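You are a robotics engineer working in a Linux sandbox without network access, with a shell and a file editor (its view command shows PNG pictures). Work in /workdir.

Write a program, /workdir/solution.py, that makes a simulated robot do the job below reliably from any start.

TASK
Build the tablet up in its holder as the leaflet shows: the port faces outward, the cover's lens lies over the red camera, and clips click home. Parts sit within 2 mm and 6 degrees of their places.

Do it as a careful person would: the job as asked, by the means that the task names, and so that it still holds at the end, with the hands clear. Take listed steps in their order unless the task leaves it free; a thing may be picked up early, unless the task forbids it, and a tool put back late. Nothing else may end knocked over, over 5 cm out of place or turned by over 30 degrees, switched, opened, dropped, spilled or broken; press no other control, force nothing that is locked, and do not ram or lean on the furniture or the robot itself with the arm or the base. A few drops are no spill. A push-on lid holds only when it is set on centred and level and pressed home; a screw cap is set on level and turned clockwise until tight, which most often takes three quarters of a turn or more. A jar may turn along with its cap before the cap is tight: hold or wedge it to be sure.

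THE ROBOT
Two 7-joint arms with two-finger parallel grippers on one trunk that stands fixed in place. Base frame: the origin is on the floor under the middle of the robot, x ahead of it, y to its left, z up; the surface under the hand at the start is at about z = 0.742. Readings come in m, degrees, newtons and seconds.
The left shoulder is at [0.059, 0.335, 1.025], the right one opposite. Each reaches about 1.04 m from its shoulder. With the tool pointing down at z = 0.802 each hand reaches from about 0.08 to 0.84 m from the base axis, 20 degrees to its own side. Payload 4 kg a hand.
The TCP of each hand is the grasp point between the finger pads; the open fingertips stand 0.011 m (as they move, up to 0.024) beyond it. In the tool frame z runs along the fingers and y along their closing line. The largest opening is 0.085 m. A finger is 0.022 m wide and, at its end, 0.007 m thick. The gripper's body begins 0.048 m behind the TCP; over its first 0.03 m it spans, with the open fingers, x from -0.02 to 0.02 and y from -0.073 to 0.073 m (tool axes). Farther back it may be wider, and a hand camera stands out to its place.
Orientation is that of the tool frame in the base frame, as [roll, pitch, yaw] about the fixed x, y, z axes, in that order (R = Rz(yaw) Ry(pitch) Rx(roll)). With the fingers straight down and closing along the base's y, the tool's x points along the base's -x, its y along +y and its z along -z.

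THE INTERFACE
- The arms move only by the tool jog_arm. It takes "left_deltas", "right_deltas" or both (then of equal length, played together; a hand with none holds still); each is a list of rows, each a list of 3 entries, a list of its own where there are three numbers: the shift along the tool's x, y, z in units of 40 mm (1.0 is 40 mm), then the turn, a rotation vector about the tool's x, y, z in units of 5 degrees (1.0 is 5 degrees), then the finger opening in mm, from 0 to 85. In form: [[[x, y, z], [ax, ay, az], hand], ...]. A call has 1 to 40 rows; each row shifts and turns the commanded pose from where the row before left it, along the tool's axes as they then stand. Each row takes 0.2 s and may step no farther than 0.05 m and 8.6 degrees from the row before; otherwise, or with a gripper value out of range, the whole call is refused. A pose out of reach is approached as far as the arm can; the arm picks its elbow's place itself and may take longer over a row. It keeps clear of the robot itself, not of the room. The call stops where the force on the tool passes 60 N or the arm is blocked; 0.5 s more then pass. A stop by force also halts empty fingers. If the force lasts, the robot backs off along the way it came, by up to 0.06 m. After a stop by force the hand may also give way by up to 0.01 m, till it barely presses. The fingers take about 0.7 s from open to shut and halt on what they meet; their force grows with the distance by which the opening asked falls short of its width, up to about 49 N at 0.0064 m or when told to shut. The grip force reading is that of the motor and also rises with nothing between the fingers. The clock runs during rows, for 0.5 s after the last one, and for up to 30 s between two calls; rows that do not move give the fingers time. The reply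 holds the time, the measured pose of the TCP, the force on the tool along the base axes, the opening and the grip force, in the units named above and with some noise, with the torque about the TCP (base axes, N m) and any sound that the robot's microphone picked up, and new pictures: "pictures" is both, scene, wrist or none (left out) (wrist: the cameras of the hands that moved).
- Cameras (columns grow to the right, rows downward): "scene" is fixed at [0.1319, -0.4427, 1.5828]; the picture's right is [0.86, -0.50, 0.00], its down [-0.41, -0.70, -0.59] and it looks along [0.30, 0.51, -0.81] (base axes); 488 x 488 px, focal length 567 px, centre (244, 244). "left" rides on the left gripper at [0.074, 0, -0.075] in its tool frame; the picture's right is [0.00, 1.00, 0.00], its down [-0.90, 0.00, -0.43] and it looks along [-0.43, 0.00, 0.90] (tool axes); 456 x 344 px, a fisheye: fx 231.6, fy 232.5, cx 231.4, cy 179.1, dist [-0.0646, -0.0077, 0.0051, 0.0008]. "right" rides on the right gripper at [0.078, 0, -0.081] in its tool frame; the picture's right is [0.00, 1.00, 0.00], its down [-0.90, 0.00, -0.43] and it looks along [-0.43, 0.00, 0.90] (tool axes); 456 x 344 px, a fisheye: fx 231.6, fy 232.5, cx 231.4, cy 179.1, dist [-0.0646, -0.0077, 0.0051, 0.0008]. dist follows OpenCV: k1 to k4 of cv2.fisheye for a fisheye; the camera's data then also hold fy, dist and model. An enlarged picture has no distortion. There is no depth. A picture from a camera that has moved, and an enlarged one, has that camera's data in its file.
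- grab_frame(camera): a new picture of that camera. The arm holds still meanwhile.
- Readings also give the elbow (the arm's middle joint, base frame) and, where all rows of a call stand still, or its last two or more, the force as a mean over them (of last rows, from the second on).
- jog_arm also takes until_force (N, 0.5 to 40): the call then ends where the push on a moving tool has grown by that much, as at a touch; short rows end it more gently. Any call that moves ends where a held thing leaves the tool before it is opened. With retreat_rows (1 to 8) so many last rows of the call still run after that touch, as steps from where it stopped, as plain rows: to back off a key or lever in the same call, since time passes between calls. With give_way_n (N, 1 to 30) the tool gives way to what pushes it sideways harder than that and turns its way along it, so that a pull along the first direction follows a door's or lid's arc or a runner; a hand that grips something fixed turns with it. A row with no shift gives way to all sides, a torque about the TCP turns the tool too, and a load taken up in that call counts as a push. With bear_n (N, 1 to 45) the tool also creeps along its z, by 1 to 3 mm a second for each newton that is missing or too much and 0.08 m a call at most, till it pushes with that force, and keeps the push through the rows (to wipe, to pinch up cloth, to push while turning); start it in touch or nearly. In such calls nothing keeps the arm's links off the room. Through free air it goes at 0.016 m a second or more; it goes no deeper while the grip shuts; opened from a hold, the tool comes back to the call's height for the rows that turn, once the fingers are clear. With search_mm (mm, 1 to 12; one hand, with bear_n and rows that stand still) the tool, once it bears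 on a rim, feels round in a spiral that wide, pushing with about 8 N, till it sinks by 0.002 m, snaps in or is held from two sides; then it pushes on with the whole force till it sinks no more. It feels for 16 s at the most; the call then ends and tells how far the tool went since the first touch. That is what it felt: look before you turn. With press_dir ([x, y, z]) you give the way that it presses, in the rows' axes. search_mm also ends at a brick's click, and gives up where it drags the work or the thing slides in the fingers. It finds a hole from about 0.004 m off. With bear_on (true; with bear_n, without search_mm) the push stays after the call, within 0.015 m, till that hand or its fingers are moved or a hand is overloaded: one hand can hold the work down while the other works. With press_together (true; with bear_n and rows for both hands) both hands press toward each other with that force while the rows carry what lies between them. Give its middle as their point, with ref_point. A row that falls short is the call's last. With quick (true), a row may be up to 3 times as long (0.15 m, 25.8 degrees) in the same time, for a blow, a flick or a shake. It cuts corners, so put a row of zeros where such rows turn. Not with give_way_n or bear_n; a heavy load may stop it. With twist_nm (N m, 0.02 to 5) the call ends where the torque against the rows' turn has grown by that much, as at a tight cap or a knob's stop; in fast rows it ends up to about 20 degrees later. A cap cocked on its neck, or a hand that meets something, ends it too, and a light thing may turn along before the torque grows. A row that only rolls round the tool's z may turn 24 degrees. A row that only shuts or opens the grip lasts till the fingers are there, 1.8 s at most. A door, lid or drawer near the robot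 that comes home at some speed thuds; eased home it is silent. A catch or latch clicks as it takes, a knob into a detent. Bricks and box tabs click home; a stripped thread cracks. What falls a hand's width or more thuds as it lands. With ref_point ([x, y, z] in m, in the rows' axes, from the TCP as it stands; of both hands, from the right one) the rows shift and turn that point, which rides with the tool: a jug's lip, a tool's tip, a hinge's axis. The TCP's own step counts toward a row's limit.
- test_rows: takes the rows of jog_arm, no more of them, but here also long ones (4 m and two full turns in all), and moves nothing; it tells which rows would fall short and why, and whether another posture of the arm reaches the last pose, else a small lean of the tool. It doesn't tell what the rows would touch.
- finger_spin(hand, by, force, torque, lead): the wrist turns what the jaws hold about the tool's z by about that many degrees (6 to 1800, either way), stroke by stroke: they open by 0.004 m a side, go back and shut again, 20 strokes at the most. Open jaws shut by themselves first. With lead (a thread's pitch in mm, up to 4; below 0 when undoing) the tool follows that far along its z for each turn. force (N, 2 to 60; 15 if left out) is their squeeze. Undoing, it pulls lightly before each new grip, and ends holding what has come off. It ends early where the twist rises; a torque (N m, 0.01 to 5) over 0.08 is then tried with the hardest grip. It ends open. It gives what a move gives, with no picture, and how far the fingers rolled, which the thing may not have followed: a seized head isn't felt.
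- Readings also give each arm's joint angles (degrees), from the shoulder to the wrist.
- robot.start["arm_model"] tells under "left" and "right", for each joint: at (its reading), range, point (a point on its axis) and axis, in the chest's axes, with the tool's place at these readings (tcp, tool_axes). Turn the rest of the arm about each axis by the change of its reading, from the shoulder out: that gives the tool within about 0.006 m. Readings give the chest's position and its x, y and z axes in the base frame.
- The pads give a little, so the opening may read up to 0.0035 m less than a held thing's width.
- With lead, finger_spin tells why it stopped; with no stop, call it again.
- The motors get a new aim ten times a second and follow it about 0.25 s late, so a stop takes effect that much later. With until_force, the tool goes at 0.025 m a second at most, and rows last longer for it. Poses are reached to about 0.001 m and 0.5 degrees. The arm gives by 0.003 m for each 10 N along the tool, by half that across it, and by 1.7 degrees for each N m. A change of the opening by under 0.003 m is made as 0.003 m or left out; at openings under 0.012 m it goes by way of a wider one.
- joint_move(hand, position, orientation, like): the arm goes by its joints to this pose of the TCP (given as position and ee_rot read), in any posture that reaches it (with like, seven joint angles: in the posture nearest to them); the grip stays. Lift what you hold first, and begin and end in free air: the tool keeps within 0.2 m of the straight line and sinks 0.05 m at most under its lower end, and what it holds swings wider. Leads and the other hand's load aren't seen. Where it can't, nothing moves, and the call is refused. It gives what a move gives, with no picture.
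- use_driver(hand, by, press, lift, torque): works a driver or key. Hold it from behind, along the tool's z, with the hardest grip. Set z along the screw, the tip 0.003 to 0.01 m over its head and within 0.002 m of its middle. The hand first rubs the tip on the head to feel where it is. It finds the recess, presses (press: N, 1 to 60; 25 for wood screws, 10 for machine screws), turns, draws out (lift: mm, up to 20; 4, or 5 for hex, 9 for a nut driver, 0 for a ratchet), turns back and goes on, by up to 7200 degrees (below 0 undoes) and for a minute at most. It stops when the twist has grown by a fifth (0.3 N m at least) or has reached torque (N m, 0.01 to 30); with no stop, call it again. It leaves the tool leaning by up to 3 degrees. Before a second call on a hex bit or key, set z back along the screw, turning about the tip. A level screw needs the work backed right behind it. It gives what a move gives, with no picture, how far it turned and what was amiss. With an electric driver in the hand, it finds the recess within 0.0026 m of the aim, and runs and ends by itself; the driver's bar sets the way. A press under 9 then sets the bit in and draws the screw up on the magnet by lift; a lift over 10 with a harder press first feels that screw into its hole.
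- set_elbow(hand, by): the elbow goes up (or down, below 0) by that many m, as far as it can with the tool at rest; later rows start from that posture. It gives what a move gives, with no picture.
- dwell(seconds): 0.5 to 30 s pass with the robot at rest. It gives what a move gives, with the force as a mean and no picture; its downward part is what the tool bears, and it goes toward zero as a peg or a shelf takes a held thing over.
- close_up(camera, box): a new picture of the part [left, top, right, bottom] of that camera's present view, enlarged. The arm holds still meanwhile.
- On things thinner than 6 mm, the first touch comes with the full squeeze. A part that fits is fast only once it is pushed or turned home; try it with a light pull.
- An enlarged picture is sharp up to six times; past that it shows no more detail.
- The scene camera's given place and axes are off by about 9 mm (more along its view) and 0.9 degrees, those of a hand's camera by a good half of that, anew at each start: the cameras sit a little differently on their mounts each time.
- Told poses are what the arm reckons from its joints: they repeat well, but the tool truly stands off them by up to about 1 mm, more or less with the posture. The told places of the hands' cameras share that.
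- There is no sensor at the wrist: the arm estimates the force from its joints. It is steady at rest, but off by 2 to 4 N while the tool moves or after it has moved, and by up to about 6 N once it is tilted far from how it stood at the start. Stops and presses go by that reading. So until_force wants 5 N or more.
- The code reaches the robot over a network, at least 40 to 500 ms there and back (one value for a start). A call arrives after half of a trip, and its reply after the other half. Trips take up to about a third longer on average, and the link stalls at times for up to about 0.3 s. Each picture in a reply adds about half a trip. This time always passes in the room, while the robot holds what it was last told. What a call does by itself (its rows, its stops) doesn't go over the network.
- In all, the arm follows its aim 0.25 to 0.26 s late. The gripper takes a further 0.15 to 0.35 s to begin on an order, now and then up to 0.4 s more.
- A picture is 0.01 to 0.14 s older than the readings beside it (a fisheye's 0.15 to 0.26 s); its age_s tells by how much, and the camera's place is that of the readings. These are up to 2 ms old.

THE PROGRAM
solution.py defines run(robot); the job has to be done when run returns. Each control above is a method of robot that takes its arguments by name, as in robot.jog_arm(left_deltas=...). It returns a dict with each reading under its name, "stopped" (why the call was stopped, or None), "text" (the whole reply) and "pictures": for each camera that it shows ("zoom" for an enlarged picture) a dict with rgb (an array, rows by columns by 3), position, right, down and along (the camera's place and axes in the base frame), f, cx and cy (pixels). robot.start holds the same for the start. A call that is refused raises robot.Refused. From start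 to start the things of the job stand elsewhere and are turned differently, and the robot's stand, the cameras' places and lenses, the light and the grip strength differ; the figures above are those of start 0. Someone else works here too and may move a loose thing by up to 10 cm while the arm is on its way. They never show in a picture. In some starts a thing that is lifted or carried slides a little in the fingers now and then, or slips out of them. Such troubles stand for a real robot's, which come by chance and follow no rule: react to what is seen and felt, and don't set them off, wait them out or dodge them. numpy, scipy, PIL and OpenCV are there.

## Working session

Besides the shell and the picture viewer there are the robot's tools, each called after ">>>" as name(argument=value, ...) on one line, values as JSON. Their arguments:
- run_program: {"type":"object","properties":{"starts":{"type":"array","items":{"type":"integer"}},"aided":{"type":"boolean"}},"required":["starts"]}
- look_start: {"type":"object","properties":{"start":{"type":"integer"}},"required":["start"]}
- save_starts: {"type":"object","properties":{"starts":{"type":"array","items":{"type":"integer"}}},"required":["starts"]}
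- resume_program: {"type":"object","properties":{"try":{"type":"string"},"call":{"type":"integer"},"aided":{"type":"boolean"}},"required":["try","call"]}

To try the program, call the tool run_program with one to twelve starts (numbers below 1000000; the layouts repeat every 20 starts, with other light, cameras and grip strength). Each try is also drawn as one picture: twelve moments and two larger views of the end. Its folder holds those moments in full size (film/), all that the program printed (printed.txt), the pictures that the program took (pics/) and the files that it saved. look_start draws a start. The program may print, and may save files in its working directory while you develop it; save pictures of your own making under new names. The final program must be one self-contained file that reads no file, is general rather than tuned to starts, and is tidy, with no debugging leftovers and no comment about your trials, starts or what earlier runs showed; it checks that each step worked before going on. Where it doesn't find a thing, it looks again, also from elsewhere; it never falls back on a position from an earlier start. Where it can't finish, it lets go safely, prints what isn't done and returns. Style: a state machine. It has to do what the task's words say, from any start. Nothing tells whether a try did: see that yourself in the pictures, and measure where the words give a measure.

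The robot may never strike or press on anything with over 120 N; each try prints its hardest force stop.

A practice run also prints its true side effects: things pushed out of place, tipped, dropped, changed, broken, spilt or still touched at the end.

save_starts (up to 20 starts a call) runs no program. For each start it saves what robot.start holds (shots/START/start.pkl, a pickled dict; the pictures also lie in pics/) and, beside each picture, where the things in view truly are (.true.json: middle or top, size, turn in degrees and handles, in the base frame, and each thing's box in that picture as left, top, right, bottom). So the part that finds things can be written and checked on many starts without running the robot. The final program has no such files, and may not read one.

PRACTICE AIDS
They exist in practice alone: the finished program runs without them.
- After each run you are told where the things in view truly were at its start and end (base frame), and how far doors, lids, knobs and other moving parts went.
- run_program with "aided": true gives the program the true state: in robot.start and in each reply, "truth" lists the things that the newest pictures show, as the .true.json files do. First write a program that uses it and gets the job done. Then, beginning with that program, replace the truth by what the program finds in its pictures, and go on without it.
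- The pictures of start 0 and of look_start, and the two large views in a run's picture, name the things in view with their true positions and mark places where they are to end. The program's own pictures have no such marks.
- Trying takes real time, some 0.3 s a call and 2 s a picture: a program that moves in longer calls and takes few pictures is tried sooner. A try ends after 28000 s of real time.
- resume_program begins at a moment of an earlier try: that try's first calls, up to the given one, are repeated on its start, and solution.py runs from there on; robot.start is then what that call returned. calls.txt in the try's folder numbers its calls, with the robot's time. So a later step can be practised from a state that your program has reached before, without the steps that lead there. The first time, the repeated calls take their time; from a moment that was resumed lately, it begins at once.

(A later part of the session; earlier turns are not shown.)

```bash
cd /workdir && cat src/e_setup.py src/a_geometry.py; cat w/lib.py w/pv.py; ls runs | tail -30; cat runs/057_start406/printed.txt
```

```text
# --------------------------------------------------------------- calibration

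CALIBRATION_VIEWS = [(240, 0, 12, 0, 0), (200, 0, 10, 0, 60), (200, 0, 10, 0, -60), (240, 0, 32, -20, 0),
                     (210, 90, 8, 0, 0), (170, 180, 10, 0, 0), (300, 180, 8, 0, 0)]


def spot_tablet(arm):
    """The tablet's rough frame, from high views."""
    for x, y in ((540, 0), (540, 150), (540, -150), (380, 0)):
        middle = pose(x, y, TABLE_Z + FLOOR_RISE)
        arm.travel(arm.nearest(arm.viewpoint(middle[:3, 3], 380, 0, 12)), CRUISE, opening=85)
        picture = arm.look(middle[:3, 3], 230)
        _, rough = Plan(picture, middle, 250, 0.35).search(TABLET, range(0, 360, 4))[0]
        at, support = settle_on_tablet(picture, rough, range(-30, 31, 6), (-3, -1.5, 0, 1.5, 3))
        if support > 0.45:
            return pose(*at[:2, 3], middle[2, 3], yaw_of(at))
    raise Setback('the tablet was not found')


def settle_on_tablet(picture, guess, depths, yaws):
    """Where the tablet seems to be in a picture whose camera is only roughly known."""
    found = [Plan(picture, along_ray(picture, guess, depth), (135, 95), 0.6).search(TABLET, yaws)[0]
             for depth in depths]
    return fit([picture], TABLET, max(found, key=lambda f: f[0])[1], (5, 5, 5, 1, 1, 2), reaches=WIDE)


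def calibrate(arm, guess):
    """Finds how the camera sits on the hand, and where this arm reckons the tablet to be."""
    views, unknowns, arm.tablet = [], np.zeros(10), guess

    def solve(height, doubt):
        def residuals(x):
            tablet = guess @ pose(*x[6:])
            seen = [v.residuals(tablet, reach, v.picture.told @ twist(x[:6])) for v in views]
            return np.concatenate([*seen, x[:6] / (8, 8, 15, 1, 1, 1), [(tablet[2, 3] - height) / doubt]])

        for reach in (30, 3, 0.6):
            unknowns[:] = least_squares(residuals, unknowns).x
        arm.mount, arm.tablet = twist(unknowns[:6]), guess @ pose(*unknowns[6:])

    for distance, yaw, slant, lean, aside in CALIBRATION_VIEWS:
        middle = arm.tablet[:3, 3]
        arm.travel(arm.nearest(arm.viewpoint(middle, distance, yaw * arm.sign, slant, lean, aside)), CRUISE, opening=85)
        picture = arm.look(middle, 120)
        depths = (-5, 0, 5) if views else range(-30, 31, 6)
        at, support = settle_on_tablet(picture, arm.tablet, depths, (-1.5, 0, 1.5))
        if support > 0.5:
            views.append(Edges(picture, TABLET, at))
            views[-1].find(at, 0.6)
            solve(guess[2, 3], 3)
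            floor = picture.sample(picture.project(apply(at, lattice(np.arange(-50, 51, 5), np.arange(-45, 15, 5)))))
            arm.gain = arm.gain * (np.array(COLOURS['floor']) / np.median(floor, (0, 1))) ** (1 / len(views))
    if len(views) < 4:
        raise Setback(f'the {arm.side} camera could not be calibrated')
    bay = min((arm.tablet @ pose(x, -25) for x in (-33, 33)), key=lambda p: -arm.sign * p[1, 3])
    above = pose(*bay[:2, 3], bay[2, 3] + tip_depth(0) + 10)
    arm.travel(above, CRUISE, opening=0)
    height = arm.feel(lifted(above, -25))
    arm.rise(CRUISE)
    if height is None:
        raise Setback('the floor of the frame was not felt')
    solve(height - tip_depth(0), 0.05)


def mat_colour(arm):
    """The colour of the mat, as it is seen round the holder."""
    middle = arm.tablet[:3, 3]
    arm.travel(arm.overlook(middle, 330, 45 * arm.sign), CRUISE, opening=85)
    picture = arm.look(middle, 180)
    points, normals = TABLET.box.outline(3)
    around = apply(arm.tablet, np.c_[points + 20 * normals, np.full(len(points), -FLOOR_RISE)])
    return np.median(picture.sample(picture.project(around[None])), (0, 1))


class Mat:
    """The outline of the work mat. It lies in a row with others; before and behind that row the table is bare."""

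    def __init__(self, colour, pictures, tablet):
        plans = [Plan(picture, tablet @ pose(z=-FLOOR_RISE), (450, 350), 1.0) for picture in pictures]
        mask = np.uint8(np.max([likeness(plan.image, colour) * plan.seen for plan in plans], 0) > 0.5)
        for operation, size in ((cv2.MORPH_CLOSE, 5), (cv2.MORPH_OPEN, 25)):
            mask = cv2.morphologyEx(mask, operation, np.ones((size, size), np.uint8))
        if not mask.any():
            raise Setback('the mat was not found')
        outline = max(cv2.findContours(mask, cv2.RETR_EXTERNAL, cv2.CHAIN_APPROX_SIMPLE)[0], key=cv2.contourArea)
        middle, size, angle = cv2.minAreaRect(outline)
        at = plans[0].base @ pose(*(middle - plans[0].counts), 0, angle + 90 * (size[0] < size[1]))
        self.at = at @ pose(yaw=180 * (at[0, 1] < 0))      # its y points away from the robot
        self.half = np.sort(size)[::-1] / 2 + 0.5

    def dip(self, points, margin=0.0):
        """How far the ground lies under the mat's level at each point."""
        return MAT_THICK * (abs(apply(inverse(self.at), points)[..., 1]) > self.half[1] + margin)

    def is_even(self, points):
        """Whether the points lie all on the mat or all on the bare table."""
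        return (abs(apply(inverse(self.at), points)[:, :2]) < self.half - 1).all() or self.dip(points, 1).all()

    def overhang(self, points):
        """How far the points reach past the mat towards the table's front edge."""
        return max(0.0, -apply(inverse(self.at), points)[:, 1].min() - self.half[1])
"""Builds the tablet up in its holder, part by part in the leaflet's order.

The hand cameras are first calibrated on the tablet's frame. Each part is then found by matching a model of it to the
pictures, picked up, measured in the fingers, set in, looked at from above and, where it has clips, pressed home.
`Job` is the state machine that does so. Lengths are in millimetres, angles in degrees, and frames are 4 x 4 matrices.
"""
import itertools
from dataclasses import dataclass, replace
from enum import Enum, auto

import cv2
import numpy as np
from scipy.optimize import least_squares
from scipy.spatial.transform import Rotation


# ----------------------------------------------------------------- geometry

def frame(rotation=np.eye(3), position=(0, 0, 0)):
    out = np.eye(4)
    out[:3, :3] = rotation
    out[:3, 3] = position
    return out


def pose(x=0.0, y=0.0, z=0.0, yaw=0.0):
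    c, s = np.cos(np.radians(yaw)), np.sin(np.radians(yaw))
    return np.array([[c, -s, 0, x], [s, c, 0, y], [0, 0, 1, z], [0, 0, 0, 1.0]])


def twist(six):
    """The frame for a shift (mm) and a rotation vector (degrees)."""
    return frame(cv2.Rodrigues(np.radians(np.asarray(six[3:], float)))[0], six[:3])


def untwist(t):
    return np.r_[t[:3, 3], Rotation.from_matrix(t[:3, :3]).as_rotvec(degrees=True)]


def inverse(t):
    return frame(t[:3, :3].T, -t[:3, :3].T @ t[:3, 3])


def apply(t, points):
    return np.asarray(points) @ t[:3, :3].T + t[:3, 3]


def lifted(t, by):
    return pose(z=by) @ t


def yaw_of(t):
    return np.degrees(np.arctan2(t[1, 0], t[0, 0]))


def tilt_of(t):
    return np.degrees(np.arccos(np.clip(t[2, 2], -1, 1)))


def levelled(t):
    return pose(*t[:3, 3], yaw_of(t))


def wrap(angle, period=360.0):
    return (angle + period / 2) % period - period / 2


def apart(a, b):
    """The level distance between two frames."""
    return float(np.linalg.norm(a[:2, 3] - b[:2, 3]))


def unit(vector):
    return vector / np.linalg.norm(vector)


def lattice(xs, ys, z=0.0):
    x, y = np.meshgrid(xs, ys)
    return np.stack([x, y, np.full_like(x, z, dtype=float)], -1)


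class Solid:
    """An upright prism with rounded corners; with no height it is a print on what lies below.

    `trust` weighs its edges in a fit. A bevelled top rises by `ridge` over the edges that are seen.
    """

    def __init__(self, colour, x, y, w, h, bottom, top=None, radius=0.0, trust=1.0, ridge=0.0):
        self.colour, self.trust, self.ridge = colour, trust, ridge
        self.bottom = bottom
        self.top = bottom + 0.02 if top is None else top
        self.middle, self.half = np.array([x, y], float), np.array([w, h]) / 2
        self.radius = radius
        angles = np.radians(np.arange(0, 360, 15 if radius else 90))
        self.normals = np.c_[np.cos(angles), np.sin(angles)]
        self.offsets = self.normals @ self.middle + abs(self.normals) @ (self.half - radius) + radius

    def moved(self, x, y, z):
        return Solid(self.colour, *(self.middle + (x, y)), *(2 * self.half), self.bottom + z, self.top + z,
                     self.radius, self.trust, self.ridge)

    def outline(self, step):
        """Points along the outline, sharp corners left out, and their outward normals."""
        core = self.half - self.radius
        points, normals = [], []
        for quarter in range(4):
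            axis = quarter % 2
            out = np.eye(2)[axis] * (1 if quarter < 2 else -1)
            along = np.array([-out[1], out[0]])
            reach = core[1 - axis] - max(0.0, 0.7 - self.radius)
            count = int(2 * reach / step + 0.5)
            for k in range(count):
                points.append(out * self.half[axis] + along * reach * ((2 * k + 1) / count - 1))
                normals.append(out)
            count = int(np.pi / 2 * self.radius / step + 0.5) if self.radius > 1.4 else 0
            for k in range(count):
                angle = np.pi / 2 * (k + 0.5) / count
                normals.append(out * np.cos(angle) + along * np.sin(angle))
                points.append(core * (out + along) + self.radius * normals[-1])
        return np.reshape(points, (-1, 2)) + self.middle, np.reshape(normals, (-1, 2))

    def entry(self, origins, rays):
        """How far each downward ray goes till it enters (inf if never), and if by the top."""
        upper = (self.top - origins[:, 2]) / rays[:, 2]
        lower = (self.bottom - origins[:, 2]) / rays[:, 2]
        a = origins[:, :2] + upper[:, None] * rays[:, :2]
        b = origins[:, :2] + lower[:, None] * rays[:, :2]
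        near = np.flatnonzero(((np.minimum(a, b) <= self.middle + self.half)
                               & (np.maximum(a, b) >= self.middle - self.half)).all(1))
        distance, by_top = np.full(len(rays), np.inf), np.zeros(len(rays), bool)
        if len(near):
            out_a = a[near] @ self.normals.T - self.offsets
            out_b = b[near] @ self.normals.T - self.offsets
            cut = out_a / np.where(out_a == out_b, 1e-9, out_a - out_b)
            enter = np.where(out_a > 0, np.where(out_b > 0, 2.0, cut), 0.0).max(1)
            leave = np.where((out_a <= 0) & (out_b > 0), cut, 1.0).min(1)
            depth = upper[near] + enter * (lower[near] - upper[near])
            distance[near] = np.where(enter <= leave, depth, np.inf)
            by_top[near] = enter == 0
        return distance, by_top


class Model:
    """A thing made of solids. Its origin lies under its middle; `period` is its symmetry."""

    def __init__(self, solids, period=360, face=None, step=0.8):
        self.solids, self.period = solids, period
        self.size = 2 * np.max([abs(s.middle) + s.half for s in solids], 0)
        self.height = max(s.top for s in solids)
        self.face = self.height if face is None else face
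        self.radius = np.linalg.norm(self.size) / 2
        self.corners = lattice(*np.outer(self.size / 2, (-1, 1))).reshape(-1, 3)
        self.box = Solid('', 0, 0, *self.size, min(s.bottom for s in solids), self.height)
        points, normals, owners, trust = [], [], [], []
        for k, s in enumerate(solids):
            if not s.trust:
                continue
            xy, out = s.outline(step)
            for z, weight in [(s.top, 1.0), (s.bottom, 0.5)][:2 if s.top - s.bottom > 0.3 else 1]:
                points += [(*p, z) for p in xy]
                normals += [(*n, 0.0) for n in out]
                owners += [k] * len(xy)
                trust += [weight * s.trust] * len(xy)
        self.points, self.normals = np.reshape(points, (-1, 3)), np.reshape(normals, (-1, 3))
        self.owners, self.trust = np.array(owners), np.array(trust)

    def footprint(self, margin, step):
        """Points that cover the model's underside and a margin round it."""
        reach = self.size / 2 + margin
        return lattice(*(np.linspace(-r, r, int(2 * r / step) + 2) for r in reach)).reshape(-1, 3)


def cast(scene, origins, rays):
    """Follows rays into a list of (model, frame).

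    Gives the first solid on each ray, counted through the whole list (-1 for none),
    the distance to it, and whether it is met on its top.
    """
    origins = np.broadcast_to(origins, rays.shape)
    index, nearest = np.full(len(rays), -1), np.full(len(rays), np.inf)
    on_top, count = np.zeros(len(rays), bool), 0
    for model, at in scene:
        local_origins, local_rays = apply(inverse(at), origins), rays @ at[:3, :3]
        local_rays[:, 2] = np.minimum(local_rays[:, 2], -1e-3)
        near = np.flatnonzero(model.box.entry(local_origins, local_rays)[0] < np.inf)
        local_origins, local_rays = local_origins[near], local_rays[near]
        for number, solid in enumerate(model.solids if len(near) else (), count):
            distance, by_top = solid.entry(local_origins, local_rays)
            closer = distance < nearest[near]
            hit = near[closer]
            index[hit], nearest[hit], on_top[hit] = number, distance[closer], by_top[closer]
        count += len(model.solids)
    return index, nearest, on_top


def highest(scene, points):
    """The height of the scene over each of the points (-inf where there is nothing)."""
    origins = np.c_[points[:, :2], np.full(len(points), 2000.0)]
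    index, distance, _ = cast(scene, origins, np.tile([0.0, 0.0, -1.0], (len(points), 1)))
    return 2000.0 - distance + np.array([s.ridge for model, _ in scene for s in model.solids])[index]
import glob,json,pickle,time,os
for _f in sorted(glob.glob('/workdir/src/[a-z]_*.py')): exec(compile(open(_f).read(),_f,'exec'))
np.set_printoptions(suppress=True,precision=2,linewidth=160)
def load(f):
    j=json.load(open(f.replace('.png','.json')))
    j={k:(np.array(v) if isinstance(v,list) else v) for k,v in j.items()}
    j['rgb']=cv2.imread(f)[...,::-1].copy(); j['name']=f.split('/')[-1][:3]
    return j
def zooms(run): return [load(f) for f in sorted(glob.glob(f'/workdir/runs/{run}*/pics/*zoom.png'))]
def save(f,im): cv2.imwrite(f,np.clip(im,0,255).astype(np.uint8)[...,::-1])
def overlay(pic,model,at,others=(),k=2,reach=0.5):
    e=Edges(pic,model,at,others); e.find(at,reach)
    im=cv2.resize(np.clip(pic.data['rgb']*1.3,0,255).astype(np.uint8),None,fx=k,fy=k,interpolation=cv2.INTER_CUBIC)
    if len(e.points):
      for p,er,w,t in zip(pic.project(apply(at,e.points)),e.errors(at),e.weight,e.trust):
        good=abs(er)<max(0.3,0.7/e.scale) and w>0.2*t
        cv2.circle(im,tuple(int(v) for v in ((p*k-0.5)*16)),14,(0,255,0) if good else (255,0,255),-1,cv2.LINE_AA,4)
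    return im
def tile(ims,cols):
    H=max(i.shape[0] for i in ims);W=max(i.shape[1] for i in ims)
    M=np.zeros(((len(ims)+cols-1)//cols*H,cols*W,3),np.uint8)
    for k,i in enumerate(ims): M[k//cols*H:k//cols*H+i.shape[0],k%cols*W:k%cols*W+i.shape[1]]=np.clip(i,0,255)
    return M
def orthoview(pic,O,u0,u1,v0,v1,s,z=0,step=5):
    g=lattice(u0+(np.arange(int((u1-u0)*s))+.5)/s,v1-(np.arange(int((v1-v0)*s))+.5)/s,z)
    m=np.float32(pic.project(apply(O,g))-0.5)
    im=np.clip(cv2.remap(pic.data['rgb'],m[...,0],m[...,1],cv2.INTER_CUBIC)*1.25,0,255).astype(np.uint8); o=im.copy()
    if not step: return im
    for u in np.arange(np.ceil(u0/step)*step,u1,step):
        x=int((u-u0)*s); cv2.line(o,(x,0),(x,im.shape[0]),(255,0,255),1)
        for a in (im,o): cv2.putText(a,'%g'%u,(x+2,10),0,0.35,(255,255,255),1)
    for v in np.arange(np.ceil(v0/step)*step,v1,step):
        y=int((v1-v)*s); cv2.line(o,(0,y),(im.shape[1],y),(255,0,255),1)
        for a in (im,o): cv2.putText(a,'%g'%v,(2,y-2),0,0.35,(255,255,255),1)
    return cv2.addWeighted(im,0.6,o,0.4,0)
def pics18():
    C=pickle.load(open('/workdir/w/cals.pkl','rb'))
    return {d['name']:Picture(d,C['18l' if int(d['name'])<120 else '18r'][0]) for d in zooms('005')}
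NAMES={'tablet speaker':'SPEAKER','antenna block':'ANTENNA','vibration motor':'MOTOR','charging port board':'PORT','large camera':'LARGE_CAMERA','small camera':'SMALL_CAMERA','tablet main board':'BOARD','tablet battery':'BATTERY','battery bridge':'BRIDGE','shield can':'SHIELD','card reader':'READER','modem module':'MODEM','tablet back cover':'COVER','tablet pen':'PEN'}
def truth(k):
    out={}
    for c in ('scene','left','right'):
        for t in json.load(open(f'/workdir/shots/{k%20}/pics/000_{c}.true.json'))['things']:
            if t['name'] in NAMES: out[(t['name'],tuple(t['centre']))]=t
    return [(NAMES[t['name']],pose(t['centre'][0]*1e3,t['centre'][1]*1e3,t['foot_top_z'][0]*1e3,t['yaw']),t['tilt']) for t in out.values()]
def colours(pic,model,at):
    g=lattice(np.arange(-model.size[0]/2,model.size[0]/2,0.4),np.arange(-model.size[1]/2,model.size[1]/2,0.4),model.face).reshape(-1,3)
    P=apply(at,g); idx,_,top=cast([(model,at)],pic.eye,P-pic.eye)
    px=pic.project(P); ok=pic.inside(px)&top&(idx>=0)
    col=np.concatenate([pic.sample(c[None])[0] for c in np.array_split(px,len(px)//30000+1)]); nm=np.array([s.colour for s in model.solids])[idx]
    return {n:np.median(col[ok&(nm==n)],0) for n in set(nm[ok])}
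def shots(run):
    out=pickle.load(open(glob.glob(f'/workdir/runs/{run}*/shots.pkl')[0],'rb'))
    for i,s in enumerate(out):
        p=Picture(dict(s['data'],rgb=cv2.imdecode(s['png'],1)[...,::-1]),gain=s['gain']); p.camera=s['camera']; p.hand=s['hand']; p.width=s['width']
        if s['hand'] is not None: p.blockers=[(fingers(s['width']),s['hand'])]
        s['pic']=p; s['m']=globals().get(s['model']); s['o']=[(globals()[n],a) for n,a in s['others'] if n in globals()]; s['i']=i
    return out
class Log:
    def __init__(s,run):
        s.dir=min(glob.glob(f'/workdir/runs/{run}*'),key=len); s.L=pickle.load(open(s.dir+'/log.pkl','rb')); s.shots=s.L['shots']; s.cache={}
    def pic(s,i):
        if i not in s.cache:
            d=s.L['pics'][i]; p=Picture(dict(d['data'],rgb=cv2.imdecode(d['png'],1)[...,::-1]),gain=d['gain']); p.camera=d['camera']; p.hand=d['hand']; p.width=d['width']
            if d['hand'] is not None: p.blockers=[(fingers(d['width']),d['hand'])]
            s.cache[i]=p
        return s.cache[i]
    def model(s,n):
        if isinstance(n,str) and '/' in n: return next(s.model for p in PARTS if p.model is globals()[n[:-2]] for s,k in zip(stand_ins(p),(2,1,3)) if k==int(n[-1]))
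        if isinstance(n,str): return globals()[n]
        k=tuple(n)
        if k not in s.cache: s.cache[k]=assembly([PARTS[i] for i in n])
        return s.cache[k]
    def get(s,i):
        h=s.shots[i]; return [s.pic(k) for k in h['pics']],s.model(h['model']),h['at'],[(s.model(n),a) for n,a in h['others']]
def label(im,t):
    im=np.ascontiguousarray(im); cv2.putText(im,t,(4,16),0,0.55,(255,255,0),1,cv2.LINE_AA); return im
def fake_job(L,done=()):
    k=int(L.dir.split('start')[-1]); st=pickle.load(open(f'/workdir/shots/{k%20}/start.pkl','rb'))
    class R: start=st
    j=Job(R)
    for a in j.arms:
        for n in ('mount','gain','tablet','camera'): setattr(a,n,L.L['cal'][a.side][n])
    j.done=[PARTS[i] for i in done]; j.built=assembly(j.done); j.bench=Bench(L.L.get("mat",(38,112,140))); j.bench.busy=np.float32(L.L['busy'])/255
    return j
# pv.py RUN cols size call...  : zoom pictures by call number
from lib import *
import sys
d=glob.glob(f'/workdir/runs/{sys.argv[1]}*')[0]
calls=[int(l.split()[0]) for l in open(d+'/calls.txt') if 'close_up' in l]; files=sorted(glob.glob(d+'/pics/*zoom.png'),key=lambda f:int(f.split('/')[-1].split('_')[0]))
print(len(calls),len(files)); off=len(calls)-len(files); M=dict(zip(calls[off:],files)); print(calls[off:][:5])
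sz=int(sys.argv[3]); want=[c for a in sys.argv[4:] for c in range(int(a.split('-')[0]),int(a.split('-')[-1])+1) if c in M]
save('/workdir/w/a.png',tile([label(cv2.resize(np.clip(load(M[c])['rgb']*1.2,0,255).astype(np.uint8),(sz,sz),interpolation=cv2.INTER_AREA),str(c)) for c in want],int(sys.argv[2])))
045_start310
045_start311
046_start304
046_start307
046_start311
047_start307
048_start307
049_start307
050_start306
050_start313
050_start315
050_start316
050_start318
050_start327
051_start307
052_start307
053_start307
054_start307
055_start307
056_start307
057_start400
057_start401
057_start402
057_start403
057_start404
057_start405
057_start406
057_start407
057_start408
057_start409
right battery, carry: it slipped out of the fingers
pen, pick: it slipped out of the fingers
pen, carry: it slipped out of the fingers
pen, approach: it is not seen there from close by
pen: not found
Not done: pen
```

```bash
cd /workdir && cat src/d_arm.py; ls runs/057_start406; sed -n 515,600p runs/057_start406/calls.txt | cut -c1-170
```

```text
# ---------------------------------------------------------------------- arms

TABLE_Z = 742.0
MAT_THICK = 2.0
FLOOR_RISE = 11.8         # of the frame's floor over the mat
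CRUISE = 850.0
LEAFLET_GAP, LEAFLET_LEAN = 150.0, 0.3
LEAFLET_FOOT = 200.0      # what seems to lie farther than this beyond the tablet is a picture on a leaflet
FOLDED, STRETCHED = 262.0, 724.0      # the wrist's least and greatest distance from the shoulder
FINGER_HALF, FINGER_THICK = 11.0, 7.5
HOME_JOINTS = [-35, 5, 0, 101, 0, 74, 160]
FLIP = np.diag([-1.0, 1.0, -1.0, 1.0])
HULL = np.array([(x, side * y, z) for side in (-1, 1) for x, y, z in
                 ((12, 35, -22), (-12, 35, -22), (22, 62, 48), (-22, 62, 48), (-105, 22, 70), (50, 30, 130))])


class Setback(Exception):
    """A step did not go as planned."""


class Shortfall(Setback):
    """An arm did not get where it was sent."""


def tip_depth(opening):
    """How far the fingertips stand below the TCP at this opening."""
    return np.sqrt(57.5 ** 2 - (opening / 2 - 5.6) ** 2) - 33.35


def fingers(opening):
    """What the gripper hides from its camera."""
    low = -tip_depth(opening)
    links = [(23, 7.9, low), (23, 16, low + 16), (26, 26, low + 34), (30, 40, low + 50)]
    return Model([Solid('finger', 0, side * (opening + thick - 0.4) / 2, width, thick, bottom, 70, trust=0)
                  for side in (-1, 1) for width, thick, bottom in links]
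                 + [Solid('finger', 0, 0, 42, 146, 54, 70, trust=0)])


def pads(narrow, wide, margin=0.3):
    """Points of the hand's frame that the undersides of the fingers sweep between two openings."""
    outside = wide / 2 + FINGER_THICK + margin
    across = np.r_[np.linspace(narrow / 2 + 0.3, outside, 11), outside + 4, outside + 8]
    rise = np.r_[np.zeros(11), 8, 14] - tip_depth(narrow)
    return np.array([(x, side * y, z) for x in np.linspace(-1, 1, 23) * (FINGER_HALF + margin)
                     for side in (-1, 1) for y, z in zip(across, rise)])


def headroom(scene, at, points):
    """How far the scene rises above these points of a frame, at the most."""
    points = apply(at, points)
    return (highest(scene, points) - points[:, 2]).max()


class Arm:
    """One arm. Its hand frame lies in the TCP with z up the wrist and the camera on the -x side."""

    def __init__(self, robot, side):
        self.robot, self.side = robot, side
        self.sign = 1 if side == 'left' else -1
        self.shoulder = np.array([59.0, 335.0 * self.sign, 1025.0])
        self.opening, self.clicked, self.missed = 85.0, False, []
        self.read(robot.start)
        self.aim = self.at        # the commanded pose, which the rows step on from
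        self.wide = Picture(robot.start['pictures'][side])
        self.camera = inverse(self.at) @ self.wide.told
        self.mount, self.gain, self.tablet = np.eye(4), 1.0, None

    def read(self, reply):
        turn = Rotation.from_euler('xyz', reply[self.side + '_ee_rot'], degrees=True).as_matrix()
        self.at = frame(turn, 1000 * np.asarray(reply[self.side + '_position'])) @ FLIP
        self.width = 1000 * reply[self.side + '_gripper_width']
        self.squeeze = reply[self.side + '_gripper_force']
        self.clicked |= any(sound in str(reply.get('heard')) for sound in ('snap', 'click'))
        self.reply = reply

    def holds(self, width):
        return self.squeeze > 6 and -3.5 < self.width - width < 2

    def wrist(self, at):
        """Where the wrist is from the shoulder with the hand there."""
        return apply(at, (0, 0, 310)) - self.shoulder

    def bearing(self, at):
        x, y, _ = self.wrist(at)
        return np.degrees(np.arctan2(y, x))

    def wind(self, at):
        """How far the wrist is wound from its stop, in degrees."""
        return (self.sign * (yaw_of(at) - self.bearing(at)) + 25) % 360 - 25

    def reaches(self, at):
        across = self.sign * at[1, 3] + 0.9 * (at[0, 3] - 250) + 20
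        return FOLDED < np.linalg.norm(self.wrist(at)) < STRETCHED and across > 0 and 3 < self.wind(at) < 325

    def doubt(self, at):
        """How often the arm has fallen short of poses like that one."""
        return sum(apart(at, goal) < 50 and np.linalg.norm(untwist(inverse(goal) @ at)[3:]) < 20
                   for goal in self.missed)

    def exposure(self, at):
        """How far the hand there reaches into the room where the leaflets may stand."""
        if self.tablet is None:
            return 0.0
        x, _, z = apply(at, HULL).T
        return max(0.0, (x - LEAFLET_LEAN * (z - TABLE_Z)).max() - self.tablet[0, 3] - LEAFLET_GAP)

    def nearest(self, at):
        """That pose, drawn towards the middle of the arm's range till it is reached."""
        way = np.array([420.0, 250.0 * self.sign]) - at[:2, 3]
        tries = (pose(*(way * share)) @ at for share in np.linspace(0, 1, 41))
        return next((p for p in tries if self.reaches(p)), None)

    def route(self, start, goal, step):
        """Poses from one to the other, turning the way round that the wrist allows."""
        turn = self.sign * (self.wind(goal) - self.wind(start)) + wrap(self.bearing(goal) - self.bearing(start))
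        leans = [untwist(inverse(levelled(p)) @ p) for p in (start, goal)]
        shift = goal[:3, 3] - start[:3, 3]
        angle = np.hypot(turn, np.linalg.norm(leans[1] - leans[0]))
        count = int(max(np.linalg.norm(shift) / step, angle / 8)) + 1
        return [pose(*(start[:3, 3] + k * shift), yaw_of(start) + k * turn) @ twist((1 - k) * leans[0] + k * leans[1])
                for k in np.arange(1, count + 1) / count]

    def move(self, *goals, opening=None, step=40.0, rest=0, **options):
        """Goes through the goals and rests for so many rows; gives the reason of a stop, or None."""
        self.opening = self.opening if opening is None else float(np.clip(opening, 0, 85))
        poses = [self.aim]
        for goal in goals:
            poses += self.route(poses[-1], goal, step)
        poses += poses[-1:] * rest
        steps = [untwist(FLIP @ inverse(a) @ b @ FLIP) for a, b in zip(poses, poses[1:])]
        rows = [[(s[:3] / 40).tolist(), (s[3:] / 5).tolist(), self.opening] for s in steps]
        for first in range(0, len(rows), 40):
            self.read(self.robot.jog_arm(**{self.side + '_deltas': rows[first:first + 40]}, **options))
            if self.reply['stopped']:
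                break
        stopped, self.aim = self.reply['stopped'], poses[-1]
        if stopped or 'bear_n' in options:
            self.aim = lifted(self.aim, self.at[2, 3] - self.aim[2, 3])
        if self.miss(self.aim) > (1.5 if stopped else 20):
            self.aim = self.at
        return stopped

    def rise(self, height, step=20.0):
        """Goes straight up till the TCP is at least that high."""
        for _ in range(2):
            if self.at[2, 3] < height - 2:
                self.move(lifted(self.aim, height - self.aim[2, 3]), step=step)

    def detour(self, start, goal):
        """Poses between two that keep the hand clear of the leaflets and the wrist clear of the shoulder."""
        route = self.route(start, goal, 40)
        if max(map(self.exposure, route)) > max(self.exposure(start), self.exposure(goal)) + 1:
            return [pose(min(0.0, self.tablet[0, 3] + 50 - at[0, 3])) @ at for at in (start, goal)]
        closest = min(route, key=lambda at: np.linalg.norm(self.wrist(at)))
        wrist = self.wrist(closest)
        lack = FOLDED - np.linalg.norm(wrist)
        return [pose(*(wrist[:2] * (1.3 * lack + 20) / np.linalg.norm(wrist[:2]))) @ closest] if lack > 0 else []

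    def travel(self, goal, height, opening=None):
        """Rises to that height, goes over the goal and down to it."""
        if goal is None:
            raise Setback(f'the {self.side} arm does not reach that far')
        legs = []
        if apart(self.aim, goal) > 25 or abs(self.wind(goal) - self.wind(self.aim)) > 20:
            legs = [lifted(at, max(0.0, height - at[2, 3])) for at in (self.aim, goal)]
            legs[1:1] = self.detour(*legs)
        stopped = self.move(*legs, goal, opening=opening, rest=3)
        if not stopped and self.miss(goal) > 2:
            self.aim = self.at
            stopped = self.move(*legs[-1:] * (apart(self.at, goal) > 25), goal, rest=3)
        if stopped and 'left the tool' in stopped:
            raise Setback('it slipped out of the fingers')
        if stopped or self.miss(goal) > 4:
            self.aim = self.at
            self.missed.append(goal)
            raise Shortfall(f'the {self.side} arm did not get there ({stopped or "out of reach"})')
        self.aim = goal @ twist(0.3 * untwist(inverse(goal) @ self.at))

    def miss(self, goal):
        error = untwist(inverse(goal) @ self.at)
        return np.linalg.norm(error * (1, 1, 1, 0.5, 0.5, 0.5))

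    def look(self, point, half):
        """An enlarged picture that shows `half` mm to each side of the point."""
        camera = self.at @ self.camera @ self.mount
        rows, columns = self.wide.image.shape[:2]
        reach = int(np.clip(half * self.wide.data['f'] / np.linalg.norm(point - camera[:3, 3]), 36, rows / 2))
        u, v = np.clip(self.wide.project(point, camera), reach, (columns - reach, rows - reach)).astype(int).tolist()
        reply = self.robot.close_up(camera=self.side, box=[u - reach, v - reach, u + reach, v + reach])
        picture = Picture(reply['pictures']['zoom'], self.mount, self.gain)
        picture.hand = picture.told @ inverse(self.camera)
        picture.blockers = [(fingers(self.width), picture.hand)]
        return picture

    def viewpoint(self, point, distance, yaw, slant=0.0, lean=0.0, aside=0.0):
        """The hand's pose from which its camera sees the point at a slant from the vertical."""
        hand = pose(yaw=yaw) @ twist((0, 0, 0, 0, lean, 0))
        eye = point + apply(pose(yaw=yaw), (-distance * np.sin(np.radians(slant)), aside,
                                            distance * np.cos(np.radians(slant))))
        return pose(*(eye - apply(hand, (self.camera @ self.mount)[:3, 3]))) @ hand

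    def overlook(self, point, distance, yaw):
        """A pose in reach for looking down on the point, turned near to yaw and clear of the leaflets."""
        views = [(0.004 * abs(turn) + 0.03 * slant + 5 * (farther - 1),
                  self.viewpoint(point, farther * distance, yaw + turn, slant))
                 for turn in range(-180, 180, 15) for slant in (4, 15, 27, 38) for farther in (1, 1.35)]
        views = [(cost + 0.1 * self.exposure(at) + self.doubt(at), at) for cost, at in views if self.reaches(at)]
        return min(views, key=lambda view: view[0])[1] if views else None

    def feel(self, goal):
        """Creeps down towards the goal; gives the height of the TCP where it rests on something, or None."""
        if not self.move(goal, step=1.0, until_force=6) and self.at[2, 3] < goal[2, 3] + 2.5:
            return None
        self.move(lifted(self.aim, self.at[2, 3] - self.aim[2, 3] - 1.5))
        return self.at[2, 3]

    def trim(self):
        """Makes up for most of the level distance by which the last move has missed."""
        goal = self.aim
        if apart(self.at, goal) > 0.6:
            self.aim = pose(*(0.7 * (self.at - goal)[:2, 3])) @ goal
            self.move(goal, rest=1)

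    def sink(self, goal):
        """Goes to a goal nearby, and sees to it that the hand does not end above it."""
        self.move(goal)
        for _ in range(2):
            if self.at[2, 3] > goal[2, 3] + 0.3:
                self.move(lifted(self.aim, goal[2, 3] - self.at[2, 3]))

    def park(self, unwind=False):
        """Goes up and to its own side, into the posture from which the whole table is reached."""
        home = pose(350, 500 * self.sign, 1050, 50 * self.sign)
        if self.miss(home) > 10:
            self.rise(900, 40)
            self.move(home)
        if unwind or self.miss(home) > 10 or abs(self.reply[self.side + '_joint angles'][-1] - HOME_JOINTS[-1]) > 60:
            angles = Rotation.from_matrix((home @ FLIP)[:3, :3]).as_euler('xyz', degrees=True)
            self.read(self.robot.joint_move(hand=self.side, position=(home[:3, 3] / 1000).tolist(),
                                            orientation=angles.tolist(), like=HOME_JOINTS))
            self.aim = self.at
calls.txt
film
film.png
pics
printed.txt
solution.py
515 1321.0 s jog_arm
516 1334.9 s jog_arm
517 1336.5 s jog_arm
518 1336.9 s close_up
519 1344.1 s jog_arm
520 1344.4 s close_up
521 1348.0 s jog_arm
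522 1350.6 s jog_arm
523 1351.6 s jog_arm
524 1352.7 s jog_arm
525 1354.9 s jog_arm
526 1356.7 s jog_arm
527 1357.9 s jog_arm
528 1359.0 s jog_arm
529 1361.9 s jog_arm
530 1365.6 s jog_arm
531 1370.9 s jog_arm
532 1371.2 s close_up
533 1378.5 s jog_arm
534 1379.0 s close_up
535 1383.0 s jog_arm
536 1385.7 s jog_arm
537 1386.7 s jog_arm
538 1387.8 s jog_arm
539 1390.0 s jog_arm
540 1392.1 s jog_arm
541 1394.6 s jog_arm
542 1395.9 s jog_arm
543 1401.1 s jog_arm
544 1401.5 s close_up
545 1408.6 s jog_arm
546 1409.0 s close_up
547 1416.3 s jog_arm
548 1421.6 s jog_arm
549 1422.0 s close_up
550 1430.2 s jog_arm
551 1430.6 s close_up
552 1440.4 s jog_arm
553 1440.8 s close_up
554 1448.8 s jog_arm
555 1449.1 s close_up
556 1457.5 s jog_arm
557 1457.9 s close_up
558 1461.3 s jog_arm
559 1461.7 s close_up
560 1464.7 s jog_arm
561 1465.1 s close_up
562 1468.2 s jog_arm
563 1468.5 s close_up
564 1471.9 s jog_arm
565 1472.3 s close_up
566 1475.3 s jog_arm
567 1475.7 s close_up
568 1478.3 s jog_arm
569 1483.3 s jog_arm
570 1483.6 s close_up
571 1487.0 s jog_arm
572 1487.4 s close_up
573 1490.4 s jog_arm
574 1490.7 s close_up
575 1493.7 s jog_arm
576 1494.1 s close_up
577 1497.5 s jog_arm
578 1497.9 s close_up
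579 1500.9 s jog_arm
580 1501.2 s close_up
581 1516.4 s jog_arm
582 1521.3 s jog_arm
583 1521.6 s close_up
584 1529.5 s jog_arm
585 1529.9 s close_up
586 1536.1 s jog_arm
587 1536.4 s close_up
588 1545.5 s jog_arm
589 1545.9 s close_up
590 1552.6 s jog_arm
591 1555.3 s jog_arm
592 1561.3 s joint_move
593 1566.6 s jog_arm
594 1566.9 s close_up
595 1574.5 s jog_arm
596 1578.8 s jog_arm
597 1581.9 s jog_arm
598 1582.2 s close_up
599 1589.8 s jog_arm
600 1591.8 s jog_arm
```

```bash
cd /workdir && cat w/devtools.py; cat w/mkresume.py; cat w/faults.py; cat w/mk.sh; cat w/s.sh
```

```text
import pickle, time
np.set_printoptions(suppress=True,precision=2,linewidth=170)
import builtins,re
DEVLOG=open('dev.txt','w')
def print(*a):
    builtins.print(*a,file=DEVLOG,flush=True)
    if re.match(r'Not done|The tablet',str(a[0])): builtins.print(*a)
class Rec:
    def __init__(s,robot):
        s.r=robot; s.start=robot.start; s.Refused=robot.Refused; s.n=0; s.t=0
    def __getattr__(s,name):
        f=getattr(s.r,name)
        def g(**kw):
            r=s.last=f(**kw); s.n+=1; s.t=r.get('time',s.t)
            for l in r['text'].split('\n'):
                if 'out of reach' in l: print('   [%d] %s'%(s.n,l[:250]))
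                if l.startswith('heard'): print('   [%d] %s'%(s.n,l[:200]), r.get('heard'))
            if r.get('stopped') and 'as much as was asked' not in r['stopped']: print('   [%d] STOP %s'%(s.n,r['stopped'][:200]))
            return r
        return g
SHOTS=[]; PICS={}; JOB=[]; DEPTH=[0]; WINDS=[]
def NAME(m):
    n=next((k for k,v in globals().items() if v is m),None)
    return n or getattr(m,'label',None) or [PARTS.index(p) for p in getattr(m,'parts',[])]
_stand_ins=stand_ins
def stand_ins(part):
    out=_stand_ins(part)
    for s,k in zip(out,(2,1,3)): s.model.label='%s/%d'%(NAME(part.model),k)
    return out
_assembly=assembly
def assembly(parts):
    m=_assembly(parts); m.parts=list(parts); return m
def pic_id(pic):
    if not hasattr(pic,'id'):
        pic.id=len(PICS)
        PICS[pic.id]=dict(data={k:v for k,v in pic.data.items() if k!='rgb'},png=cv2.imencode('.png',pic.data['rgb'][...,::-1])[1],camera=pic.camera,gain=pic.gain,hand=getattr(pic,'hand',None),width=getattr(pic,'width',None))
    return pic.id
def shot(tag,pics,model,at,others=(),start=None):
    SHOTS.append(dict(tag=tag,pics=[pic_id(p) for p in pics],at=at,start=start,model=NAME(model),others=[(NAME(m),a) for m,a in others]))
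    return len(SHOTS)-1
_look=Arm.look
def look(self,point,half):
    p=_look(self,point,half); p.width=self.width; pic_id(p); return p
Arm.look=look
_read=Arm.read
def read(self,reply):
    _read(self,reply)
    if hasattr(self,'shoulder'): WINDS.append((self.sign,self.wind(self.at),tilt_of(self.at),*self.at[:3,3],*reply[self.side+'_joint angles']))
Arm.read=read
_feel=Arm.feel
def feel(self,goal):
    r=_feel(self,goal); print('     feel',r and round(r,1),'tips %.1f'%(self.at[2,3]-tip_depth(self.width)),'rel',(inverse(pose(*goal[:3,3]))@self.at)[:3,3],self.reply[self.side+'_wrist_force']); return r
Arm.feel=feel
_move=Arm.move
def move(self,*g,**k):
    r=_move(self,*g,**k)
    if 'bear_n' in k: print('     bear',k['bear_n'],'z %.1f'%self.at[2,3],self.reply[self.side+'_wrist_force'])
    elif 'opening' in k and k.get('rest',0)>3: print('     fingers %.1f -> %.1f, %.0f N'%(k['opening'],self.width,self.squeeze),self.reply[self.side+'_wrist_force'])
    return r
Arm.move=move
def logged(name):
    f=globals()[name]
    def g(pictures,model,start,*a,**k):
        DEPTH[0]+=1
        try: at,q=f(pictures,model,start,*a,**k)
        finally: DEPTH[0]-=1
        if not DEPTH[0]:
            others=k.get('others',(a[1] if len(a)>1 else ()) if name=='fit' else a[0])
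            i=shot(JOB[0].state_name+' '+JOB[0].part.name,pictures,model,at,others,start); n=NAME(model)
            print('     #%d %s %s q=%.2f'%(i,name,n if isinstance(n,str) else 'built',q),at[:3,3],'yaw %.1f tilt %.1f'%(yaw_of(at),tilt_of(at)),'d',untwist(inverse(start)@at))
        return at,q
    globals()[name]=g
logged('fit'); logged('fit_freely')
_pinpoint=pinpoint
def pinpoint(*a):
    r=_pinpoint(*a); print('     pinpoint %.2f'%r[0]); return r
_so=novelty
def novelty(*a):
    r=_so(*a)
    if r<0.3: print('     ghost %.2f'%r)
    return r
_inplace=Job.in_place
def in_place(self,part,at,tablet):
    print('     offset',part.name,untwist(inverse(tablet@part.slot)@at)); return _inplace(self,part,at,tablet)
Job.in_place=in_place
_gather=Job.gather_leads
def gather(self,views):
    r=_gather(self,views); print('     leads',[(*a[:3,3].round().tolist(),round(yaw_of(a))) for a in r[:5]]); return r
Job.gather_leads=gather
_step=Job.step
def step(self,state):
    JOB[:]=[self]; self.state_name=state.name; R=self.arms[0].robot
    print('%s %s [call %d, %.0f s, cpu %.0f]'%(state.name,self.part.name,R.n,R.t,time.process_time()))
    if state is State.PICK:
        g=self.grip; print('     grip',g.arm.side,'hand',g.hand[:3,3],'yaw %.0f'%yaw_of(g.hand),'rel',untwist(inverse(g.source)@g.hand),'w %.1f room %.1f bite %.1f'%(g.width,g.room,g.bite),g.direct,'cost %.2f'%g.cost,'expo %.0f'%g.arm.exposure(g.hand))
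    r=_step(self,state)
    if state is State.SET_UP:
        for a in self.arms: print(a.side,a.tablet[:3,3],yaw_of(a.tablet),untwist(a.mount),a.gain)
    return r
Job.step=step
_run=run
def run(robot):
    try: _run(Rec(robot))
    finally:
        j=JOB[0]
        pickle.dump(dict(shots=SHOTS,pics=PICS,winds=WINDS,busy=np.uint8(j.bench.busy*255),mat=j.bench.colour,views=[(p.id,m,h) for p,m,h in j.views],cal={a.side:dict(mount=a.mount,gain=a.gain,tablet=a.tablet,camera=a.camera) for a in j.arms}),open('log.pkl','wb'))
# mkresume.py RUN NDONE ARM x y z yaw -> w/resume.py
from lib import *
import sys,base64
L=Log(sys.argv[1]); k=int(L.dir.split('start')[-1])
st=pickle.load(open(f'/workdir/shots/{k%20}/start.pkl','rb'))
cal={}
for side in ('left','right'):
    d={a:(np.array(b).tolist() if not isinstance(b,str) else b) for a,b in st['pictures'][side].items() if a!='rgb'}
    cal[side]=dict(wide=d,**{a:np.array(b).tolist() for a,b in L.L['cal'][side].items()})
open('/workdir/w/resume.py','w').write(f'''
CAL={cal!r}
_init=Job.__init__
def init(self,robot):
    robot.start=dict(robot.start,pictures={{s:dict(CAL[s]['wide'],rgb=np.zeros((344,456,3),np.uint8)) for s in CAL}})
    _init(self,robot)
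    for a in self.arms:
        for n in ('mount','gain','tablet','camera'): setattr(a,n,np.array(CAL[a.side][n]))
    self.arm=self.arms[{int(sys.argv[3]=='right')}]
Job.__init__=init
def set_up(self):
    self.done=PARTS[:{sys.argv[2]}]; self.built=assembly(self.done)
    self.arm.rise(CRUISE)
    self.bench=Bench(mat_colour(self.arm)); self.take_views(SURVEY_TILES[0],8); self.mat=Mat(self.bench.colour,[v[0] for v in self.views],self.arm.tablet)
    self.begin(PARTS[{sys.argv[2]}])
    lead={list(map(float,sys.argv[4:8]))}
    if not lead: return State.CHOOSE
    self.at=self.lost_at=pose(*lead); self.leads=[self.resting(self.at)]
    return State.FIND
Job.set_up=set_up
_accept=Job.accept
def accept(self):
    r=_accept(self); return State.FINISH if len(self.done)>={sys.argv[2]}+{sys.argv[8] if len(sys.argv)>8 else 1} else r
Job.accept=accept
''')


# dev only: the harness opens the fingers in mid-carry, to try the recovery
import random
FAULT={}; DROPS=[]
_mv=Arm.move
def mv(arm,*goals,**k):
    self=JOB[0] if JOB else None
    if self is None or self.state_name!='CARRY' or self.held is None or len(goals)<2: return _mv(arm,*goals,**k)
    n=FAULT.get(self.part.name,0)
    if n>=FAULTS.get(self.part.name,FAULTS['*']): return _mv(arm,*goals,**k)
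    FAULT[self.part.name]=n+1
    poses=[arm.aim]
    for g in goals: poses+=arm.route(poses[-1],g,12)
    loc=[apply(inverse(arm.tablet),(p@self.held)[:3,3]) for p in poses]
    d=[max(abs(l[0])-112,abs(l[1])-72) for l in loc]
    near=[i for i,e in enumerate(d) if NEAR[0]<e<NEAR[1] and i>1] or [len(poses)-1]
    k=RNG.choice(near)
    _mv(arm,*poses[1:k+1:3],poses[k]); _mv(arm,poses[min(k+1,len(poses)-1)],opening=min(85,self.grip.width+6),step=4)
    at=arm.at@self.held; self.at,self.lost_at,self.held=at,at,None
    print('FAULT part in tablet',apply(inverse(arm.tablet),at[:3,3]))
    arm.rise(CRUISE-30,8); T=[]
    try:
        arm.travel(arm.overlook(at[:3,3],190,yaw_of(arm.at)),CRUISE,opening=85); i=arm.look(at[:3,3],70).id
        t=arm.robot.last.get('truth'); T=t['things'] if isinstance(t,dict) else t
    except Setback: i=None
    name=TRUE_NAMES[NAME(self.part.model)]
    T=sorted([t for t in T if t['name']==name and not self.ruled_out(pose(*np.array(t['centre'])*1e3))],key=lambda t:np.linalg.norm(np.array(t['centre'][:2])*1e3-at[:2,3]))[:1]
    print('true, fault:',self.part.name,'pic',i,[(apply(inverse(arm.tablet),np.array(t['centre'])*1e3).round().tolist(),t['tilt']) for t in T])
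    raise Setback('let fall by the harness')
Arm.move=mv
TRUE_NAMES={v:k for k,v in {'tablet speaker':'SPEAKER','antenna block':'ANTENNA','vibration motor':'MOTOR','charging port board':'PORT','large camera':'LARGE_CAMERA','small camera':'SMALL_CAMERA','tablet main board':'BOARD','tablet battery':'BATTERY','battery bridge':'BRIDGE','shield can':'SHIELD','card reader':'READER','modem module':'MODEM','tablet back cover':'COVER','tablet pen':'PEN'}.items()}
_setup=Job.set_up
def set_up(self):
    global RNG
    r=_setup(self); RNG=random.Random(int(self.arm.tablet[0,3]*1000)); return r
Job.set_up=set_up
_finish=Job.finish
SKIP=[]
def finish(self):
    self.part=self.lies[0]
    if False:
        print('GAVE UP',self.part.name); SKIP.append(self.part)
        PARTS.remove(self.part)
        return State.CHOOSE
    return _finish(self)
Job.finish=finish
PARTS_ALL=list(PARTS)
def NAME(m):
    n=next((k for k,v in globals().items() if v is m),None)
    return n or getattr(m,'label',None) or [PARTS_ALL.index(p) for p in getattr(m,'parts',[])]
FAULTS={'*':0,'right speaker':1,'main board':1,'shield can':1,'left battery':1,'right battery':1,'cover':1}; NEAR=(-14,8)
#!/bin/bash
cd /workdir; cat src/[a-z]_*.py $@ > solution.py; python3 -m pyflakes solution.py 2>/dev/null; python3 -c "import ast;ast.parse(open('/workdir/solution.py').read())"
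#!/bin/bash
# s.sh RUN: setbacks, stops, snaps
for d in /workdir/runs/$1*/; do echo "== $d"; grep -E "^[a-z].*(, [a-z_]+: |: no|: not)|STOP|out of reach|^Not done|^The tablet|SURVEY|NUDGE|^SHOVE|^ROLL|^true|GAVE UP|Traceback|Error|thud" $d/dev.txt | cut -c1-${2:-150} | uniq -c | head -${3:-40}; echo "snaps: $(grep -c 'heard: snap' $d/dev.txt)"; done
```

```bash
cd /workdir/w && python3 pv.py 057_start406 3 520 532 534 544 546 549 551 && ls ../runs/057_start406/pics | head -40 && grep -n close_up ../runs/057_start406/calls.txt | head -22 | tr '\n' ' '
```

```text
175 175
[4, 6, 8, 10, 12]
000_left.json
000_left.png
000_right.json
000_right.png
000_scene.json
000_scene.png
006_zoom.json
006_zoom.png
009_zoom.json
009_zoom.png
012_zoom.json
012_zoom.png
014_zoom.json
014_zoom.png
017_zoom.json
017_zoom.png
020_zoom.json
020_zoom.png
023_zoom.json
023_zoom.png
025_zoom.json
025_zoom.png
036_zoom.json
036_zoom.png
039_zoom.json
039_zoom.png
041_zoom.json
041_zoom.png
044_zoom.json
044_zoom.png
047_zoom.json
047_zoom.png
050_zoom.json
050_zoom.png
052_zoom.json
052_zoom.png
060_zoom.json
060_zoom.png
063_zoom.json
063_zoom.png
4:4 11.4 s close_up 6:6 21.9 s close_up 8:8 27.4 s close_up 10:10 31.6 s close_up 12:12 35.9 s close_up 14:14 41.9 s close_up 16:16 47.8 s close_up 18:18 51.8 s close_up 26:26 77.7 s close_up 28:28 83.6 s close_up 30:30 87.7 s close_up 32:32 91.9 s close_up 34:34 98.4 s close_up 36:36 104.7 s close_up 38:38 109.1 s close_up 44:44 130.5 s close_up 46:46 133.9 s close_up 48:48 137.7 s close_up 50:50 141.1 s close_up 52:52 144.9 s close_up 55:55 152.5 s close_up 57:57 156.4 s close_up 
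```

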